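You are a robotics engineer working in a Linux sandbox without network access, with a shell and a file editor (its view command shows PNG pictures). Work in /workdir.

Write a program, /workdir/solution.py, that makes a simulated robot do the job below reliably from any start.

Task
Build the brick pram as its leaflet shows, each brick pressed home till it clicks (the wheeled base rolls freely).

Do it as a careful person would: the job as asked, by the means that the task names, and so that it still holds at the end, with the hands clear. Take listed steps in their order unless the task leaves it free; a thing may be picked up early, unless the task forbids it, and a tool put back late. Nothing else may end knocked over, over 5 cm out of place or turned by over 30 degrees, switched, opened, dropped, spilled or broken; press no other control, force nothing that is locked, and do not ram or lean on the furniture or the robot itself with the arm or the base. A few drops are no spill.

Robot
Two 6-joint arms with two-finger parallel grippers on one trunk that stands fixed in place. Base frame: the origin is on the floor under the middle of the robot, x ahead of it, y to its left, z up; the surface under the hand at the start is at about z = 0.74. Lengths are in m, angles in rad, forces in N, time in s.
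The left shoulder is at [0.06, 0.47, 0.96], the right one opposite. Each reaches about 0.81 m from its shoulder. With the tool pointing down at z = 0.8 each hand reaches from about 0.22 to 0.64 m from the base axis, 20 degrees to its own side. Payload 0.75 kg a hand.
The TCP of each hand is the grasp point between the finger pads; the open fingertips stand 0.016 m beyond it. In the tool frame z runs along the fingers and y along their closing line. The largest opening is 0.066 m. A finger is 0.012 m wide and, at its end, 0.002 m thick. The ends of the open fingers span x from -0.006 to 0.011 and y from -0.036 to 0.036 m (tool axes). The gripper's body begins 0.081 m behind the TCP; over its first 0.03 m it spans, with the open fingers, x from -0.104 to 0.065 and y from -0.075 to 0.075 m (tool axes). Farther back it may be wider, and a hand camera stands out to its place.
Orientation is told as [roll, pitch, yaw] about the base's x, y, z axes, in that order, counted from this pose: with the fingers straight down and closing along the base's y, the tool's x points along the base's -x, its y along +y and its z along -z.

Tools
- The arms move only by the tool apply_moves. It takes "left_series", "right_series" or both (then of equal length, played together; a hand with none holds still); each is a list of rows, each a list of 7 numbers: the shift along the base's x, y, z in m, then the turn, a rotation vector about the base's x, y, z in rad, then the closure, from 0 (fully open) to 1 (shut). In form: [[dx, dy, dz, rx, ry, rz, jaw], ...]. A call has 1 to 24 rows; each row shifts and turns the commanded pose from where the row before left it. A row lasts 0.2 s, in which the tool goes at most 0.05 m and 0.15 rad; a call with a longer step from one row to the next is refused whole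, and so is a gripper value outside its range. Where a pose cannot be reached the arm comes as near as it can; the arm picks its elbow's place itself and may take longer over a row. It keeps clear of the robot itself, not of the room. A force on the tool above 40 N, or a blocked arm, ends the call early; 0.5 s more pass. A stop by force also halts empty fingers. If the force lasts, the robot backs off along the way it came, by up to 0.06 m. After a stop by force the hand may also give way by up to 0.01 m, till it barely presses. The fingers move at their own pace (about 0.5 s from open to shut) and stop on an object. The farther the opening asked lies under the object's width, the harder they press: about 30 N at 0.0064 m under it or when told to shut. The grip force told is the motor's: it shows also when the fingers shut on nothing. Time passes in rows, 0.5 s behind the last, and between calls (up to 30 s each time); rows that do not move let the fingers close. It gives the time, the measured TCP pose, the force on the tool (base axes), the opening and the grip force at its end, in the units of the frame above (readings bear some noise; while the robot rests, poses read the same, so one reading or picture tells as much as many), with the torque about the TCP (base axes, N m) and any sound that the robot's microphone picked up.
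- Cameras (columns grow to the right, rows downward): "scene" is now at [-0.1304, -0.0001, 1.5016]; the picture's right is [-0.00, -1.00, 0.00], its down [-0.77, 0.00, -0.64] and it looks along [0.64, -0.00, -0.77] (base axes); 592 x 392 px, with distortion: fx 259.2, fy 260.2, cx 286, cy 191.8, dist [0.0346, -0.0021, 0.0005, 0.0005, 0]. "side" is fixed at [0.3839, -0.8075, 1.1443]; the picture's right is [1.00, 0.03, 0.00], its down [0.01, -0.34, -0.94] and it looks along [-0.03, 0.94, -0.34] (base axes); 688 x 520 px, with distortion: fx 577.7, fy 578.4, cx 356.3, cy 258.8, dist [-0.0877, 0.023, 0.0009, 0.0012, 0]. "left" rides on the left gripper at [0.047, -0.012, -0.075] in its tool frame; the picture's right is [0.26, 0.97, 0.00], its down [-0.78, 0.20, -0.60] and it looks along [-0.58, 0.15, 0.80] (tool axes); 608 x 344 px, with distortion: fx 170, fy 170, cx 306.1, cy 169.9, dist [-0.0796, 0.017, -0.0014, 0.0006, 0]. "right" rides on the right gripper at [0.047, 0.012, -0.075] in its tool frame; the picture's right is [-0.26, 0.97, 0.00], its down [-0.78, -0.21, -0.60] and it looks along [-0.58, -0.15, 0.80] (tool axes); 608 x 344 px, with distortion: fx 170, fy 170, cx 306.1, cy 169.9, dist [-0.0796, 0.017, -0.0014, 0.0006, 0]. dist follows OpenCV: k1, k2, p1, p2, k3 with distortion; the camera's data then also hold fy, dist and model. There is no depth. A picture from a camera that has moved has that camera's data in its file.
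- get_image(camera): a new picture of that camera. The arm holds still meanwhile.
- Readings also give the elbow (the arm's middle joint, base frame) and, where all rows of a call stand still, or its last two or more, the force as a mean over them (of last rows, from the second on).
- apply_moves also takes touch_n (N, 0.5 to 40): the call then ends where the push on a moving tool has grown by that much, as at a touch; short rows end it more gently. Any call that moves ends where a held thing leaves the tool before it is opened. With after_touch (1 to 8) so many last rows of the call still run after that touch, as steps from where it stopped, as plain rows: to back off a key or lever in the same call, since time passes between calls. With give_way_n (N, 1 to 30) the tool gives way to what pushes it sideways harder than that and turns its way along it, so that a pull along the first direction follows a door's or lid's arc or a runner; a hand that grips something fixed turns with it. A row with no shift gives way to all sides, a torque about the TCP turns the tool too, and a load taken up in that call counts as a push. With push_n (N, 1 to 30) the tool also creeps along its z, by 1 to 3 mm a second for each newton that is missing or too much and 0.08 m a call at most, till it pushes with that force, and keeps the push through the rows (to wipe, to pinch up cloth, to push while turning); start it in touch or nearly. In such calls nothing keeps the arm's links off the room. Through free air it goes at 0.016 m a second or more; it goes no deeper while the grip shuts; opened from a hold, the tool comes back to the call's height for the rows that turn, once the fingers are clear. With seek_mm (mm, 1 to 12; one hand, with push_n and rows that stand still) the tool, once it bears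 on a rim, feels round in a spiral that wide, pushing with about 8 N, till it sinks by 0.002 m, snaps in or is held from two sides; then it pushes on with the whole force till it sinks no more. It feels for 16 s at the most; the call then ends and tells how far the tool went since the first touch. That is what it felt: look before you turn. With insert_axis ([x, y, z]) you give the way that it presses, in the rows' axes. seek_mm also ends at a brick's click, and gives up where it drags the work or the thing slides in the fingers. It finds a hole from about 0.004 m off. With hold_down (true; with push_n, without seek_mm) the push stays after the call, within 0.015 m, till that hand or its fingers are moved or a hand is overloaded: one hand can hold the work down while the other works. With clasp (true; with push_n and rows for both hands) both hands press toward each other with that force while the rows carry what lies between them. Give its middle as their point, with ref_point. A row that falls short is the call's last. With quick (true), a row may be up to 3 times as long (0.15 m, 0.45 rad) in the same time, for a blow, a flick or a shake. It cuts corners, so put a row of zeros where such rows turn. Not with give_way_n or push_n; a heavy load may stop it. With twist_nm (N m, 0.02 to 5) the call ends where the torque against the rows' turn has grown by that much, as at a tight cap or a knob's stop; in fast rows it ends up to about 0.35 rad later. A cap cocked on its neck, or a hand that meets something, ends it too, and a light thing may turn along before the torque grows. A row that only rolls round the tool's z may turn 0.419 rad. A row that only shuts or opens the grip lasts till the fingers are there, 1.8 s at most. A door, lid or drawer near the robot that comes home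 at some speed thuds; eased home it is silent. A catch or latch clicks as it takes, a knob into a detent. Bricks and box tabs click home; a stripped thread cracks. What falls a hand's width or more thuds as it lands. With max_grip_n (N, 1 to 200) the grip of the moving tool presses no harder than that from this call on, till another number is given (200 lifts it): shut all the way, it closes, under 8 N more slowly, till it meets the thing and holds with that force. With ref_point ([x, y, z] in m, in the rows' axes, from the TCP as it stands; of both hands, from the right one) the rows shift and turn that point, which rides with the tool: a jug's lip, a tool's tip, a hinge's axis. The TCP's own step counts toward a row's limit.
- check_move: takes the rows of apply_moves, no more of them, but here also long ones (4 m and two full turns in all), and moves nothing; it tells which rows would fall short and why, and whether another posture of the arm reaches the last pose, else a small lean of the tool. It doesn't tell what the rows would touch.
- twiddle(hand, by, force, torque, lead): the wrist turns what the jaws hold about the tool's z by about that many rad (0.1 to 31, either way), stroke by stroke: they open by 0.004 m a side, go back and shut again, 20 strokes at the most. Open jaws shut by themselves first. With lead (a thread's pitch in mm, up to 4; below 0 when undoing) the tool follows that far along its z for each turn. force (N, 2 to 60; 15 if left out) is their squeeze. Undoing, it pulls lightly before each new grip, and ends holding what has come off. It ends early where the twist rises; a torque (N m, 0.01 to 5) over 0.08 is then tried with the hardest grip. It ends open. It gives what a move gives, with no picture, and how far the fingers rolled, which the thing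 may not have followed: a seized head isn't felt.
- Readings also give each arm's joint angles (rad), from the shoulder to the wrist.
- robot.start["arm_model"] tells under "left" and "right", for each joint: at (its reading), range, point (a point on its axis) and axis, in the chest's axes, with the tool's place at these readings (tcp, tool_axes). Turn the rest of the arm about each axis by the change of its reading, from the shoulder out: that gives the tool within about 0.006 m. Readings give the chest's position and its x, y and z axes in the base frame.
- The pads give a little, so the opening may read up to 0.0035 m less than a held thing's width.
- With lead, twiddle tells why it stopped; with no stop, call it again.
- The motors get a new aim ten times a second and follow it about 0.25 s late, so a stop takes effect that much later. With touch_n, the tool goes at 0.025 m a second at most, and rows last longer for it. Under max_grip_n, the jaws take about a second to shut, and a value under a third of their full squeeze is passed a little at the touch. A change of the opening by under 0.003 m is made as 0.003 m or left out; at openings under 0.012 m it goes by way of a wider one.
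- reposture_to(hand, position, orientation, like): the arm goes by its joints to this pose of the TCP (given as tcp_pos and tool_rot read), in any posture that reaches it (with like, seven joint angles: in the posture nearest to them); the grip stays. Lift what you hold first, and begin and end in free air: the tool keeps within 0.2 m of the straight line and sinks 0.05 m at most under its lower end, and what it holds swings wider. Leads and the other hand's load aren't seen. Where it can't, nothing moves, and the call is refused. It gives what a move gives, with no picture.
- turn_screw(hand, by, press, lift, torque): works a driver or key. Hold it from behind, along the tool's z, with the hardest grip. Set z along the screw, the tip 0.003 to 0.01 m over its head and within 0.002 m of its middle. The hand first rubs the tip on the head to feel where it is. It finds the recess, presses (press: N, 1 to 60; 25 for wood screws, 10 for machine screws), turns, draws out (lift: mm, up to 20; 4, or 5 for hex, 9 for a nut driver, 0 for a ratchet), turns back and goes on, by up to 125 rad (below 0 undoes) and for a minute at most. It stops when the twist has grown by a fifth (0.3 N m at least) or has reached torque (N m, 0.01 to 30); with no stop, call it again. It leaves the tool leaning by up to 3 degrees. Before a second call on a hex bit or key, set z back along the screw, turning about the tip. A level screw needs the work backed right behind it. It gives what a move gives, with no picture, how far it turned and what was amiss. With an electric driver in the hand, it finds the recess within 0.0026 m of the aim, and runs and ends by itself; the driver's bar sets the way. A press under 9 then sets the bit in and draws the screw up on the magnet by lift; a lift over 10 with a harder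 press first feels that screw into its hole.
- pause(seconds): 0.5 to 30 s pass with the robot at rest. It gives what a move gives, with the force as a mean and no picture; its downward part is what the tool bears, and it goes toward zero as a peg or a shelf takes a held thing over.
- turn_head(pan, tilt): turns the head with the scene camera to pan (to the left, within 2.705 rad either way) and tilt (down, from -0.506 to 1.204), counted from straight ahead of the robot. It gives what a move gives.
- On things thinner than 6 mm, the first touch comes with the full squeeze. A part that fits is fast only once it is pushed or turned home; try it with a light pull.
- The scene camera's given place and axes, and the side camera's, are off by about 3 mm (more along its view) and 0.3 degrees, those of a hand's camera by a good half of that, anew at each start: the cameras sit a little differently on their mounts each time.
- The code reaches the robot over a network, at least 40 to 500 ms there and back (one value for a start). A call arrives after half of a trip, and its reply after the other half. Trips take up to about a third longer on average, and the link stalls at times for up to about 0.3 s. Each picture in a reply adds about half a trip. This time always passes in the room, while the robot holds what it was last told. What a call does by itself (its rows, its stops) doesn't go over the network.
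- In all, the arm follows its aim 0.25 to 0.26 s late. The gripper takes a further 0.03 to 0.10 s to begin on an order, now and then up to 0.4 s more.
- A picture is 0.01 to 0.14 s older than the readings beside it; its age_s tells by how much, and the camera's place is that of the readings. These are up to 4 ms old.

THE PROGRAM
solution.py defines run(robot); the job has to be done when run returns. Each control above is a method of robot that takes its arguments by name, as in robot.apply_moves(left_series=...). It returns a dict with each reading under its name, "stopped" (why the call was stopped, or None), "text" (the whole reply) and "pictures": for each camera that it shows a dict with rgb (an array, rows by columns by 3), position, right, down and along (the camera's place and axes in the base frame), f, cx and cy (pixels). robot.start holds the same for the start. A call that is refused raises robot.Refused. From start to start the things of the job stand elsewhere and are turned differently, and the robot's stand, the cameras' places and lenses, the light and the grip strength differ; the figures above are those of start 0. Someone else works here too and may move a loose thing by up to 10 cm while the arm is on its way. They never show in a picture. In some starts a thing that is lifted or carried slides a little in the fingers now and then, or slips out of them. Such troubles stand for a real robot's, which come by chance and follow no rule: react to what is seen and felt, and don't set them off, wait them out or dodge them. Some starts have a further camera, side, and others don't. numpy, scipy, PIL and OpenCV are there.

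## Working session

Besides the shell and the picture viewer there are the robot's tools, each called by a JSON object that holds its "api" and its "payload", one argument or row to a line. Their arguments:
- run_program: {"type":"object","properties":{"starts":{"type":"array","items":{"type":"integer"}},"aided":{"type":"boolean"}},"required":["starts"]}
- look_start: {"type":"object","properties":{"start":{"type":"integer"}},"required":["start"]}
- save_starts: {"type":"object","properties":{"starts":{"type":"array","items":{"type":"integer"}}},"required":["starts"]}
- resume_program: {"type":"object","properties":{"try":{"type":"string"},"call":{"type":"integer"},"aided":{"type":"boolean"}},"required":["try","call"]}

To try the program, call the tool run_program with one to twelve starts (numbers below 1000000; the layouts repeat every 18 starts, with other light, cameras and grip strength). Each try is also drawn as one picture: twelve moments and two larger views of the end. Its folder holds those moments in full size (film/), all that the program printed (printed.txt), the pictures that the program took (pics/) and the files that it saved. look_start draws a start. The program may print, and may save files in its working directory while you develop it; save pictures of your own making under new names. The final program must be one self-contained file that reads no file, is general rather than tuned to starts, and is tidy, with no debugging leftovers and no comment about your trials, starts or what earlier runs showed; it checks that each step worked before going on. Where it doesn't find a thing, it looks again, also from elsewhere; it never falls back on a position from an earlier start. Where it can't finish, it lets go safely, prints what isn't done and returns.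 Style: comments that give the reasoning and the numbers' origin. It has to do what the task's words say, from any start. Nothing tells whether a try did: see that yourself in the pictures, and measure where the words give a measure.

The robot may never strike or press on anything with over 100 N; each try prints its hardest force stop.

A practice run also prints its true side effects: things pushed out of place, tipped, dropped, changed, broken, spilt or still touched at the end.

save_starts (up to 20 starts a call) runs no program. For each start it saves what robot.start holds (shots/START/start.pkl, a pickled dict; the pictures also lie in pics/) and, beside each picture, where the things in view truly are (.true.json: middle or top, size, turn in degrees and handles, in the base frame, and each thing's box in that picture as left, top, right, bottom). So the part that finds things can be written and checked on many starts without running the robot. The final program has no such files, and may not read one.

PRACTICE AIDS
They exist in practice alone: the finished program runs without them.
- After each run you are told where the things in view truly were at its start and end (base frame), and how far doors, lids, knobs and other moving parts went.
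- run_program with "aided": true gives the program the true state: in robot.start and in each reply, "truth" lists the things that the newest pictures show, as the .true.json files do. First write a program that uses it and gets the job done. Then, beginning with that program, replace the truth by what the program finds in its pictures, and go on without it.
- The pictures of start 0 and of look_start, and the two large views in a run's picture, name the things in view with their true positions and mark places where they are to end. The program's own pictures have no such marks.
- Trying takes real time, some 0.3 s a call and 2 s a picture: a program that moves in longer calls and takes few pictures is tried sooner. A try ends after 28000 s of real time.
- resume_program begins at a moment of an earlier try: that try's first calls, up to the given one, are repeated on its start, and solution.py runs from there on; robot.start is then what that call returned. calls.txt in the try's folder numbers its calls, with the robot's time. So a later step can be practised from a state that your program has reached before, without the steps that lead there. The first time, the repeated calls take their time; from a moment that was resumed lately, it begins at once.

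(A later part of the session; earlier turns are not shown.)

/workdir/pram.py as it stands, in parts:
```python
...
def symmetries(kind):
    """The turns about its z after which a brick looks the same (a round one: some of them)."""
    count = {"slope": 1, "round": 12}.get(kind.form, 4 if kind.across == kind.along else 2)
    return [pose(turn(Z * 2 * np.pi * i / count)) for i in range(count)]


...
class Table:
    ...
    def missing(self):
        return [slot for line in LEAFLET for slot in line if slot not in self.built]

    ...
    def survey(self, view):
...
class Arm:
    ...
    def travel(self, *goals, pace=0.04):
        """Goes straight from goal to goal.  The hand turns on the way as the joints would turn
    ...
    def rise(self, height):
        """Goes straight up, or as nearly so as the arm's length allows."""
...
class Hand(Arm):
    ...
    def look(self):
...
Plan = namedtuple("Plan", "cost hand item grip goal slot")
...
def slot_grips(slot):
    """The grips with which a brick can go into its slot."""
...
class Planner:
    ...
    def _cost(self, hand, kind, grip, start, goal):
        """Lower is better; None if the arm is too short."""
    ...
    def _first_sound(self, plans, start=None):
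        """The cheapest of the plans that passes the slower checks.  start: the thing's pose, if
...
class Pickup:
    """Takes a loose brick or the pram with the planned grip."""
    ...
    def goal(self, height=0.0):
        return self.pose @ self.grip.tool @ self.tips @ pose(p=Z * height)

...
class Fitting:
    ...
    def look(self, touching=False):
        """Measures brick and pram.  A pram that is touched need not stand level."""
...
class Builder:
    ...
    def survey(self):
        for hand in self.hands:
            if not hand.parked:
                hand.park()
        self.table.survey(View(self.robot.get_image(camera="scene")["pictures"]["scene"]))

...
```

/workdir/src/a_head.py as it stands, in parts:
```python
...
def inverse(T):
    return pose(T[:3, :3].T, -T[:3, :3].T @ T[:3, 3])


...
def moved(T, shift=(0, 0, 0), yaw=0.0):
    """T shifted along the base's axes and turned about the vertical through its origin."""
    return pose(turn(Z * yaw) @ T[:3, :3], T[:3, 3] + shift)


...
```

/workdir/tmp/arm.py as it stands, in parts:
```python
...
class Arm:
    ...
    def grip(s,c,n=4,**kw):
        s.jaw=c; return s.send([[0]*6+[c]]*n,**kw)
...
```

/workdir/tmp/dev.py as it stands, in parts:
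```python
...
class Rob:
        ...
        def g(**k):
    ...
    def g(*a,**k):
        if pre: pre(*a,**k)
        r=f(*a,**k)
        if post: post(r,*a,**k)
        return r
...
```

View /workdir/tmp/a.png

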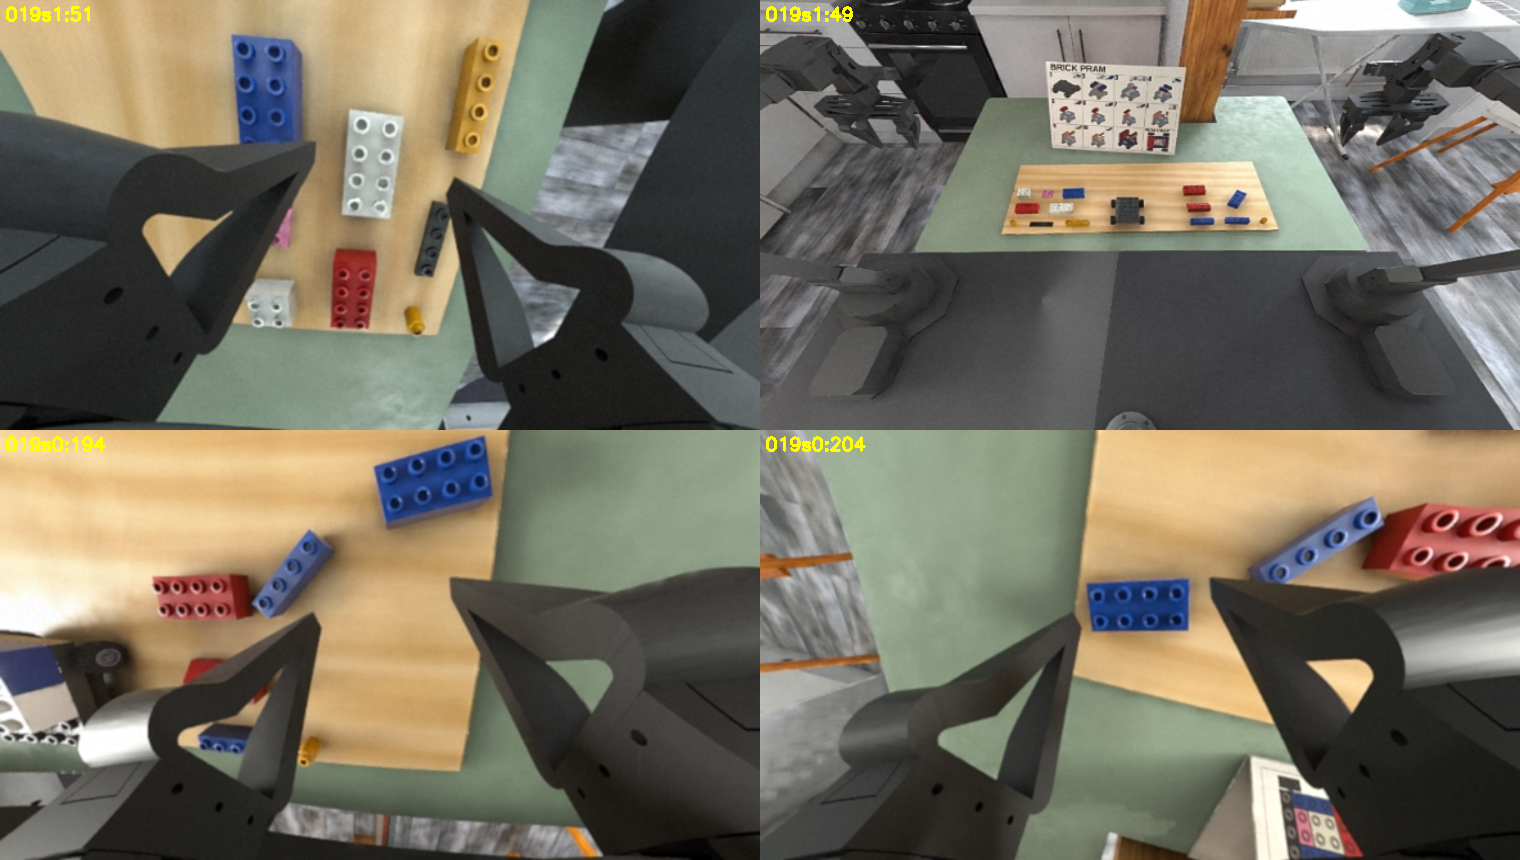

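```bash
cd /workdir; cat >> tmp/dev.py <<'EOF'

def hover(robot):
    """hover over every item and keep what inspect would get"""
    global TR
    TR=open('trace.txt','w'); STATE['t0']=time.time(); STATE['truth']=None
    B=STATE['B']=Builder(Rob(robot)); B.robot.turn_head(pan=0.0,tilt=0.98); B.survey(); out=[]; truth0=STATE['truth']; scene=STATE['pic']
    t=B.table; rnd=np.random.default_rng(int(abs(robot.start['left_tcp_pos'][0])*1e4))
    for item in list(t.items):
        slots=[s for s in t.missing() if s.kind==item.kind]
        keep=t.pram_pose; plan=None
        P=[Plan(B.planner._cost(h,item.kind,g._replace(tool=same@g.tool),item.pose,item.pose),h,item,g._replace(tool=same@g.tool),item.pose,slots[0]) for h in B.hands for g in slot_grips(slots[0]) for same in symmetries(item.kind)]
        P=[p._replace(cost=p.cost+rnd.random()*0.12) for p in P if p.cost is not None]
        plan=B.planner._first_sound(P)
        if plan is None: builtins.print('no plan',item.kind.name); continue
        pk=Pickup(t,plan); h=plan.hand
        near=pk.goal(pk.grip.entry+0.03)@inverse(pk.tips)
        try:
            if not h.parked: h.rise(0.04)
            h.travel(moved(near,Z*0.03),near); v=h.look()
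        except Setback as e: builtins.print(e); continue
        out.append(dict(pic=STATE['pic'],vpose=v.pose,tool=h.tool,width=h.width,board_colour=h.board_colour,kind=item.kind.name,pose=item.pose,board=t.board,level=pk.level,truth=STATE['truth'],truth0=truth0,tilt=plan.grip.tilt,side=h.side))
    pickle.dump((scene,out),open('hover.pkl','wb'))
EOF
cat > solution.py <<'EOF'
import sys; sys.path.insert(0,'/workdir/tmp')
import dev
def run(robot): dev.hover(robot)
EOF
cat tmp/tsurvey.py
```

```text
import sys,pickle,json,time; sys.path.insert(0,'/workdir')
from pram import *
np.set_printoptions(precision=3,suppress=True,linewidth=200)
NAME={'blue two-by-four brick':BLUE_2X4,'white two-by-four brick':WHITE_2X4,'white two-by-two brick':WHITE_2X2,'pink two-by-two building plate':PINK_PLATE,'blue one-by-four brick':BLUE_1X4,'red two-by-four brick':RED_2X4,'red two-by-four sloped brick':RED_SLOPE,'yellow round brick':YELLOW_ROUND,'yellow one-by-four brick':YELLOW_1X4,'black one-by-four building plate':BLACK_PLATE}
def check(t,truth):
    out=[];worst=0;wy=0
    b=[x for x in truth if 'base' in x['name']]
    if b: b=b[0]; out.append('pram %.0f %.0f %.0fdeg'%(*(t.pram_pose[:2,3]-b['centre'][:2])*1e3,np.degrees(np.arctan2(t.pram_pose[1,0],t.pram_pose[0,0]))-b['yaw']))
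    for it in t.items:
        x=min([x for x in truth if x['name'] in NAME],key=lambda x:np.linalg.norm(it.middle()[:2]-x['centre'][:2])); d=np.linalg.norm(it.middle()[:2]-x['centre'][:2])*1e3
        per=360/len(symmetries(it.kind)) if it.kind!=RED_SLOPE else 180
        dy=(np.degrees(np.arctan2(it.pose[1,0],it.pose[0,0]))-x['yaw']+(0 if 'slope' in x['name'] else 90)+per/2)%per-per/2
        if it.kind.form=='round' or not it.upright(): dy=0
        if NAME[x['name']]!=it.kind or d>15 or abs(dy)>15: out.append('%s->%s d%.0f y%.0f'%(NAME[x['name']].name,it.kind.name,d,dy))
        else: worst=max(worst,d); wy=max(wy,abs(dy))
    return '%d/%d worst %.0fmm %.0fdeg '%(len(t.items),len(t.missing()),worst,wy)+'; '.join(out)
if __name__=='__main__':
  for s in range(18):
    st=pickle.load(open(f'shots/{s}/start.pkl','rb')); v=View(st['pictures']['scene']); truth=json.load(open(f'shots/{s}/pics/000_scene.true.json'))['things']
    t=Table(); t0=time.time()
    try: t.survey(v); print(s,'%.1fs'%(time.time()-t0),t.board.min(0),t.board.max(0),check(t,truth))
    except Setback as e: print(s,e)
```

{"api": "run_program", "payload": {
  "starts": [1,3,7,11,14,16],
  "aided": true
}}

```text
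start 1: the program ran to its end; ended at 101 s after 46 calls; force stops 0; side effects: none; picture: runs/020_start1/film.png
truly, at the start (base frame, m): dark grey wheeled base middle [0.458, -0.028, 0.767], turned 1.0 degrees; blue two-by-four brick middle [0.407, -0.316, 0.761], turned 146.0 degrees; white two-by-four brick middle [0.371, 0.193, 0.761], turned 92.0 degrees; blue two-by-four brick middle [0.436, 0.164, 0.761], turned 94.0 degrees; white two-by-two brick middle [0.436, 0.312, 0.761], turned 94.0 degrees; pink two-by-two building plate middle [0.44, 0.245, 0.754], turned 87.0 degrees; blue one-by-four brick middle [0.321, -0.298, 0.761], turned 88.0 degrees; blue one-by-four brick middle [0.319, -0.202, 0.761], turned 92.0 degrees; red two-by-four brick middle [0.446, -0.196, 0.761], turned 92.0 degrees; red two-by-four brick middle [0.372, 0.292, 0.761], turned 92.0 degrees; red two-by-four sloped brick middle [0.378, -0.2, 0.761], turned 2.0 degrees; yellow round brick middle [0.315, 0.32, 0.761], turned -90.0 degrees; yellow round brick middle [0.321, -0.371, 0.761], turned 93.0 degrees; yellow one-by-four brick middle [0.314, 0.142, 0.761], turned 91.0 degrees; black one-by-four building plate middle [0.315, 0.244, 0.754], turned -91.0 degrees; toy wheel middle [0.424, 0.012, 0.763], turned to 0.0 degrees (shut 0.0, open 360.0)
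truly, at the end (base frame, m): dark grey wheeled base middle [0.458, -0.028, 0.767], turned 1.0 degrees; blue two-by-four brick middle [0.407, -0.316, 0.761], turned 146.0 degrees; white two-by-four brick middle [0.371, 0.193, 0.761], turned 92.0 degrees; blue two-by-four brick middle [0.436, 0.164, 0.761], turned 94.0 degrees; white two-by-two brick middle [0.436, 0.312, 0.761], turned 94.0 degrees; pink two-by-two building plate middle [0.44, 0.245, 0.754], turned 87.0 degrees; blue one-by-four brick middle [0.321, -0.298, 0.761], turned 88.0 degrees; blue one-by-four brick middle [0.319, -0.202, 0.761], turned 92.0 degrees; red two-by-four brick middle [0.446, -0.196, 0.761], turned 92.0 degrees; red two-by-four brick middle [0.372, 0.292, 0.761], turned 92.0 degrees; red two-by-four sloped brick middle [0.378, -0.2, 0.761], turned 2.0 degrees; yellow round brick middle [0.315, 0.32, 0.761], turned -90.0 degrees; yellow round brick middle [0.321, -0.371, 0.761], turned 93.0 degrees; yellow one-by-four brick middle [0.314, 0.142, 0.761], turned 91.0 degrees; black one-by-four building plate middle [0.315, 0.244, 0.754], turned -91.0 degrees; toy wheel middle [0.424, 0.012, 0.763], turned to 0.0 degrees (shut 0.0, open 360.0)
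truly, parts that move: toy wheel turns from 0 (shut) to 360 (open) degrees: 0 at the start, 0 to 0 on the way, 0 at the end
no plan black 1x4 plate

start 3: the program ran to its end; ended at 97 s after 50 calls; force stops 0; side effects: none; picture: runs/020_start3/film.png
truly, at the start (base frame, m): dark grey wheeled base middle [0.46, -0.03, 0.767], turned 0.0 degrees; blue two-by-four brick middle [0.395, -0.309, 0.761], turned -29.0 degrees; white two-by-four brick middle [0.377, 0.192, 0.761], turned 91.0 degrees; blue two-by-four brick middle [0.441, 0.162, 0.761], turned 93.0 degrees; white two-by-two brick middle [0.443, 0.31, 0.761], turned 94.0 degrees; pink two-by-two building plate middle [0.446, 0.243, 0.754], turned 86.0 degrees; blue one-by-four brick middle [0.32, -0.298, 0.761], turned 87.0 degrees; blue one-by-four brick middle [0.319, -0.202, 0.761], turned 91.0 degrees; red two-by-four brick middle [0.446, -0.198, 0.761], turned 91.0 degrees; red two-by-four brick middle [0.38, 0.291, 0.761], turned 91.0 degrees; red two-by-four sloped brick middle [0.378, -0.201, 0.761], turned 2.0 degrees; yellow round brick middle [0.323, 0.32, 0.761], turned -91.0 degrees; yellow round brick middle [0.484, -0.267, 0.761], turned 50.0 degrees; yellow one-by-four brick middle [0.319, 0.142, 0.761], turned 90.0 degrees; black one-by-four building plate middle [0.321, 0.244, 0.754], turned -92.0 degrees; toy wheel middle [0.427, 0.01, 0.763], turned to 0.0 degrees (shut 0.0, open 360.0)
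truly, at the end (base frame, m): dark grey wheeled base middle [0.46, -0.03, 0.767], turned 0.0 degrees; blue two-by-four brick middle [0.395, -0.309, 0.761], turned -29.0 degrees; white two-by-four brick middle [0.377, 0.192, 0.761], turned 91.0 degrees; blue two-by-four brick middle [0.441, 0.162, 0.761], turned 93.0 degrees; white two-by-two brick middle [0.443, 0.31, 0.761], turned 94.0 degrees; pink two-by-two building plate middle [0.446, 0.243, 0.754], turned 86.0 degrees; blue one-by-four brick middle [0.32, -0.298, 0.761], turned 87.0 degrees; blue one-by-four brick middle [0.319, -0.202, 0.761], turned 91.0 degrees; red two-by-four brick middle [0.446, -0.198, 0.761], turned 91.0 degrees; red two-by-four brick middle [0.38, 0.291, 0.761], turned 91.0 degrees; red two-by-four sloped brick middle [0.378, -0.201, 0.761], turned 2.0 degrees; yellow round brick middle [0.323, 0.32, 0.761], turned -91.0 degrees; yellow round brick middle [0.484, -0.267, 0.761], turned 50.0 degrees; yellow one-by-four brick middle [0.319, 0.142, 0.761], turned 90.0 degrees; black one-by-four building plate middle [0.321, 0.244, 0.754], turned -92.0 degrees; toy wheel middle [0.493, -0.07, 0.763], turned to 0.0 degrees (shut 0.0, open 360.0)
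truly, parts that move: toy wheel turns from 0 (shut) to 360 (open) degrees: 0 at the start, 0 to 0 on the way, 0 at the end
no plan black 1x4 plate

start 7: the program ran to its end; ended at 93 s after 48 calls; force stops 0; side effects: none; picture: runs/020_start7/film.png
truly, at the start (base frame, m): dark grey wheeled base middle [0.41, -0.08, 0.767], turned 0.0 degrees; blue two-by-four brick middle [0.44, -0.328, 0.761], turned -33.0 degrees; white two-by-four brick middle [0.327, 0.142, 0.761], turned 91.0 degrees; blue two-by-four brick middle [0.391, 0.112, 0.761], turned 93.0 degrees; white two-by-two brick middle [0.393, 0.26, 0.761], turned 94.0 degrees; pink two-by-two building plate middle [0.396, 0.193, 0.754], turned 86.0 degrees; blue one-by-four brick middle [0.28, -0.394, 0.761], turned -78.0 degrees; blue one-by-four brick middle [0.269, -0.252, 0.761], turned 91.0 degrees; red two-by-four brick middle [0.396, -0.248, 0.761], turned 91.0 degrees; red two-by-four brick middle [0.33, 0.241, 0.761], turned 91.0 degrees; red two-by-four sloped brick middle [0.328, -0.251, 0.761], turned 2.0 degrees; yellow round brick middle [0.273, 0.27, 0.761], turned -91.0 degrees; yellow round brick middle [0.266, -0.486, 0.748], turned 1.0 degrees; yellow one-by-four brick middle [0.269, 0.092, 0.761], turned 90.0 degrees; black one-by-four building plate middle [0.271, 0.194, 0.754], turned -92.0 degrees; toy wheel middle [0.377, -0.04, 0.763], turned to 0.0 degrees (shut 0.0, open 360.0)
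truly, at the end (base frame, m): dark grey wheeled base middle [0.41, -0.08, 0.767], turned 0.0 degrees; blue two-by-four brick middle [0.44, -0.328, 0.761], turned -33.0 degrees; white two-by-four brick middle [0.327, 0.142, 0.761], turned 91.0 degrees; blue two-by-four brick middle [0.391, 0.112, 0.761], turned 93.0 degrees; white two-by-two brick middle [0.393, 0.26, 0.761], turned 94.0 degrees; pink two-by-two building plate middle [0.396, 0.193, 0.754], turned 86.0 degrees; blue one-by-four brick middle [0.28, -0.394, 0.761], turned -78.0 degrees; blue one-by-four brick middle [0.269, -0.252, 0.761], turned 91.0 degrees; red two-by-four brick middle [0.396, -0.248, 0.761], turned 91.0 degrees; red two-by-four brick middle [0.33, 0.241, 0.761], turned 91.0 degrees; red two-by-four sloped brick middle [0.328, -0.251, 0.761], turned 2.0 degrees; yellow round brick middle [0.273, 0.27, 0.761], turned -91.0 degrees; yellow round brick middle [0.266, -0.486, 0.748], turned 1.0 degrees; yellow one-by-four brick middle [0.269, 0.092, 0.761], turned 90.0 degrees; black one-by-four building plate middle [0.271, 0.194, 0.754], turned -92.0 degrees; toy wheel middle [0.377, -0.04, 0.763], turned to 0.0 degrees (shut 0.0, open 360.0)
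truly, parts that move: toy wheel turns from 0 (shut) to 360 (open) degrees: 0 at the start, 0 to 0 on the way, 0 at the end

start 11: the program ran to its end; ended at 97 s after 49 calls; force stops 0; side effects: none; picture: runs/020_start11/film.png
truly, at the start (base frame, m): dark grey wheeled base middle [0.56, -0.03, 0.767], turned 0.0 degrees; blue two-by-four brick middle [0.537, -0.336, 0.761], turned 108.0 degrees; white two-by-four brick middle [0.477, 0.192, 0.761], turned 91.0 degrees; blue two-by-four brick middle [0.541, 0.162, 0.761], turned 93.0 degrees; white two-by-two brick middle [0.543, 0.31, 0.761], turned 94.0 degrees; pink two-by-two building plate middle [0.546, 0.243, 0.754], turned 86.0 degrees; blue one-by-four brick middle [0.42, -0.298, 0.761], turned 87.0 degrees; blue one-by-four brick middle [0.419, -0.202, 0.761], turned 91.0 degrees; red two-by-four brick middle [0.546, -0.198, 0.761], turned 91.0 degrees; red two-by-four brick middle [0.48, 0.291, 0.761], turned 91.0 degrees; red two-by-four sloped brick middle [0.478, -0.201, 0.761], turned 2.0 degrees; yellow round brick middle [0.423, 0.32, 0.761], turned -91.0 degrees; yellow round brick middle [0.52, -0.273, 0.761], turned 121.0 degrees; yellow one-by-four brick middle [0.419, 0.142, 0.761], turned 90.0 degrees; black one-by-four building plate middle [0.421, 0.244, 0.754], turned -92.0 degrees; toy wheel middle [0.527, -0.07, 0.763], turned to 0.0 degrees (shut 0.0, open 360.0)
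truly, at the end (base frame, m): dark grey wheeled base middle [0.56, -0.03, 0.767], turned 0.0 degrees; blue two-by-four brick middle [0.537, -0.336, 0.761], turned 108.0 degrees; white two-by-four brick middle [0.477, 0.192, 0.761], turned 91.0 degrees; blue two-by-four brick middle [0.541, 0.162, 0.761], turned 93.0 degrees; white two-by-two brick middle [0.543, 0.31, 0.761], turned 94.0 degrees; pink two-by-two building plate middle [0.546, 0.243, 0.754], turned 86.0 degrees; blue one-by-four brick middle [0.42, -0.298, 0.761], turned 87.0 degrees; blue one-by-four brick middle [0.419, -0.202, 0.761], turned 91.0 degrees; red two-by-four brick middle [0.546, -0.198, 0.761], turned 91.0 degrees; red two-by-four brick middle [0.48, 0.291, 0.761], turned 91.0 degrees; red two-by-four sloped brick middle [0.478, -0.201, 0.761], turned 2.0 degrees; yellow round brick middle [0.423, 0.32, 0.761], turned -91.0 degrees; yellow round brick middle [0.52, -0.273, 0.761], turned 121.0 degrees; yellow one-by-four brick middle [0.419, 0.142, 0.761], turned 90.0 degrees; black one-by-four building plate middle [0.421, 0.244, 0.754], turned -92.0 degrees; toy wheel middle [0.527, -0.07, 0.763], turned to 0.0 degrees (shut 0.0, open 360.0)
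truly, parts that move: toy wheel turns from 0 (shut) to 360 (open) degrees: 0 at the start, 0 to 0 on the way, 0 at the end

start 14: the program ran to its end; ended at 93 s after 48 calls; force stops 0; side effects: none; picture: runs/020_start14/film.png
truly, at the start (base frame, m): dark grey wheeled base middle [0.51, -0.027, 0.767], turned 0.0 degrees; blue two-by-four brick middle [0.43, -0.394, 0.761], turned -173.0 degrees; white two-by-four brick middle [0.426, 0.194, 0.761], turned 91.0 degrees; blue two-by-four brick middle [0.49, 0.165, 0.761], turned 93.0 degrees; white two-by-two brick middle [0.491, 0.313, 0.761], turned 94.0 degrees; pink two-by-two building plate middle [0.495, 0.246, 0.754], turned 86.0 degrees; blue one-by-four brick middle [0.507, -0.271, 0.761], turned 148.0 degrees; blue one-by-four brick middle [0.37, -0.2, 0.761], turned 91.0 degrees; red two-by-four brick middle [0.498, -0.195, 0.761], turned 92.0 degrees; red two-by-four brick middle [0.428, 0.293, 0.761], turned 92.0 degrees; red two-by-four sloped brick middle [0.43, -0.199, 0.761], turned 2.0 degrees; yellow round brick middle [0.371, 0.322, 0.761], turned -91.0 degrees; yellow round brick middle [0.453, -0.479, 0.752], turned 21.0 degrees; yellow one-by-four brick middle [0.368, 0.144, 0.761], turned 91.0 degrees; black one-by-four building plate middle [0.37, 0.246, 0.754], turned -91.0 degrees; toy wheel middle [0.477, 0.013, 0.763], turned to 0.0 degrees (shut 0.0, open 360.0)
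truly, at the end (base frame, m): dark grey wheeled base middle [0.51, -0.027, 0.767], turned 0.0 degrees; blue two-by-four brick middle [0.43, -0.394, 0.761], turned -173.0 degrees; white two-by-four brick middle [0.426, 0.194, 0.761], turned 91.0 degrees; blue two-by-four brick middle [0.49, 0.165, 0.761], turned 93.0 degrees; white two-by-two brick middle [0.491, 0.313, 0.761], turned 94.0 degrees; pink two-by-two building plate middle [0.495, 0.246, 0.754], turned 86.0 degrees; blue one-by-four brick middle [0.507, -0.271, 0.761], turned 148.0 degrees; blue one-by-four brick middle [0.387, -0.256, 0.761], turned 91.0 degrees; red two-by-four brick middle [0.498, -0.195, 0.761], turned 92.0 degrees; red two-by-four brick middle [0.428, 0.293, 0.761], turned 92.0 degrees; red two-by-four sloped brick middle [0.43, -0.199, 0.761], turned 2.0 degrees; yellow round brick middle [0.371, 0.322, 0.761], turned -91.0 degrees; yellow round brick middle [0.453, -0.479, 0.752], turned 21.0 degrees; yellow one-by-four brick middle [0.368, 0.144, 0.761], turned 91.0 degrees; black one-by-four building plate middle [0.37, 0.246, 0.754], turned -91.0 degrees; toy wheel middle [0.477, 0.013, 0.763], turned to 0.0 degrees (shut 0.0, open 360.0)
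truly, parts that move: toy wheel turns from 0 (shut) to 360 (open) degrees: 0 at the start, 0 to 0 on the way, 0 at the end

start 16: the program ran to its end; ended at 113 s after 49 calls; force stops 0; side effects: none; picture: runs/020_start16/film.png
truly, at the start (base frame, m): dark grey wheeled base middle [0.46, 0.07, 0.767], turned 0.0 degrees; blue two-by-four brick middle [0.342, -0.334, 0.757], turned -73.0 degrees; white two-by-four brick middle [0.377, 0.292, 0.761], turned 91.0 degrees; blue two-by-four brick middle [0.441, 0.262, 0.761], turned 93.0 degrees; white two-by-two brick middle [0.443, 0.41, 0.761], turned 94.0 degrees; pink two-by-two building plate middle [0.446, 0.343, 0.754], turned 86.0 degrees; blue one-by-four brick middle [0.32, -0.198, 0.761], turned 87.0 degrees; blue one-by-four brick middle [0.319, -0.102, 0.761], turned 91.0 degrees; red two-by-four brick middle [0.446, -0.098, 0.761], turned 91.0 degrees; red two-by-four brick middle [0.38, 0.391, 0.761], turned 91.0 degrees; red two-by-four sloped brick middle [0.378, -0.101, 0.761], turned 2.0 degrees; yellow round brick middle [0.323, 0.42, 0.761], turned -91.0 degrees; yellow round brick middle [0.458, -0.164, 0.761], turned 166.0 degrees; yellow one-by-four brick middle [0.319, 0.242, 0.761], turned 90.0 degrees; black one-by-four building plate middle [0.321, 0.344, 0.754], turned -92.0 degrees; toy wheel middle [0.427, 0.03, 0.763], turned to 0.0 degrees (shut 0.0, open 360.0)
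truly, at the end (base frame, m): dark grey wheeled base middle [0.46, 0.07, 0.767], turned 0.0 degrees; blue two-by-four brick middle [0.342, -0.334, 0.757], turned -73.0 degrees; white two-by-four brick middle [0.377, 0.292, 0.761], turned 91.0 degrees; blue two-by-four brick middle [0.441, 0.262, 0.761], turned 93.0 degrees; white two-by-two brick middle [0.443, 0.41, 0.761], turned 94.0 degrees; pink two-by-two building plate middle [0.446, 0.343, 0.754], turned 86.0 degrees; blue one-by-four brick middle [0.32, -0.198, 0.761], turned 87.0 degrees; blue one-by-four brick middle [0.319, -0.102, 0.761], turned 91.0 degrees; red two-by-four brick middle [0.446, -0.098, 0.761], turned 91.0 degrees; red two-by-four brick middle [0.38, 0.391, 0.761], turned 91.0 degrees; red two-by-four sloped brick middle [0.365, -0.188, 0.761], turned 4.0 degrees; yellow round brick middle [0.323, 0.42, 0.761], turned -91.0 degrees; yellow round brick middle [0.458, -0.164, 0.761], turned 166.0 degrees; yellow one-by-four brick middle [0.319, 0.242, 0.761], turned 90.0 degrees; black one-by-four building plate middle [0.321, 0.344, 0.754], turned -92.0 degrees; toy wheel middle [0.427, 0.03, 0.763], turned to 0.0 degrees (shut 0.0, open 360.0)
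truly, parts that move: toy wheel turns from 0 (shut) to 360 (open) degrees: 0 at the start, 0 to 0 on the way, 0 at the end
no plan black 1x4 plate
```

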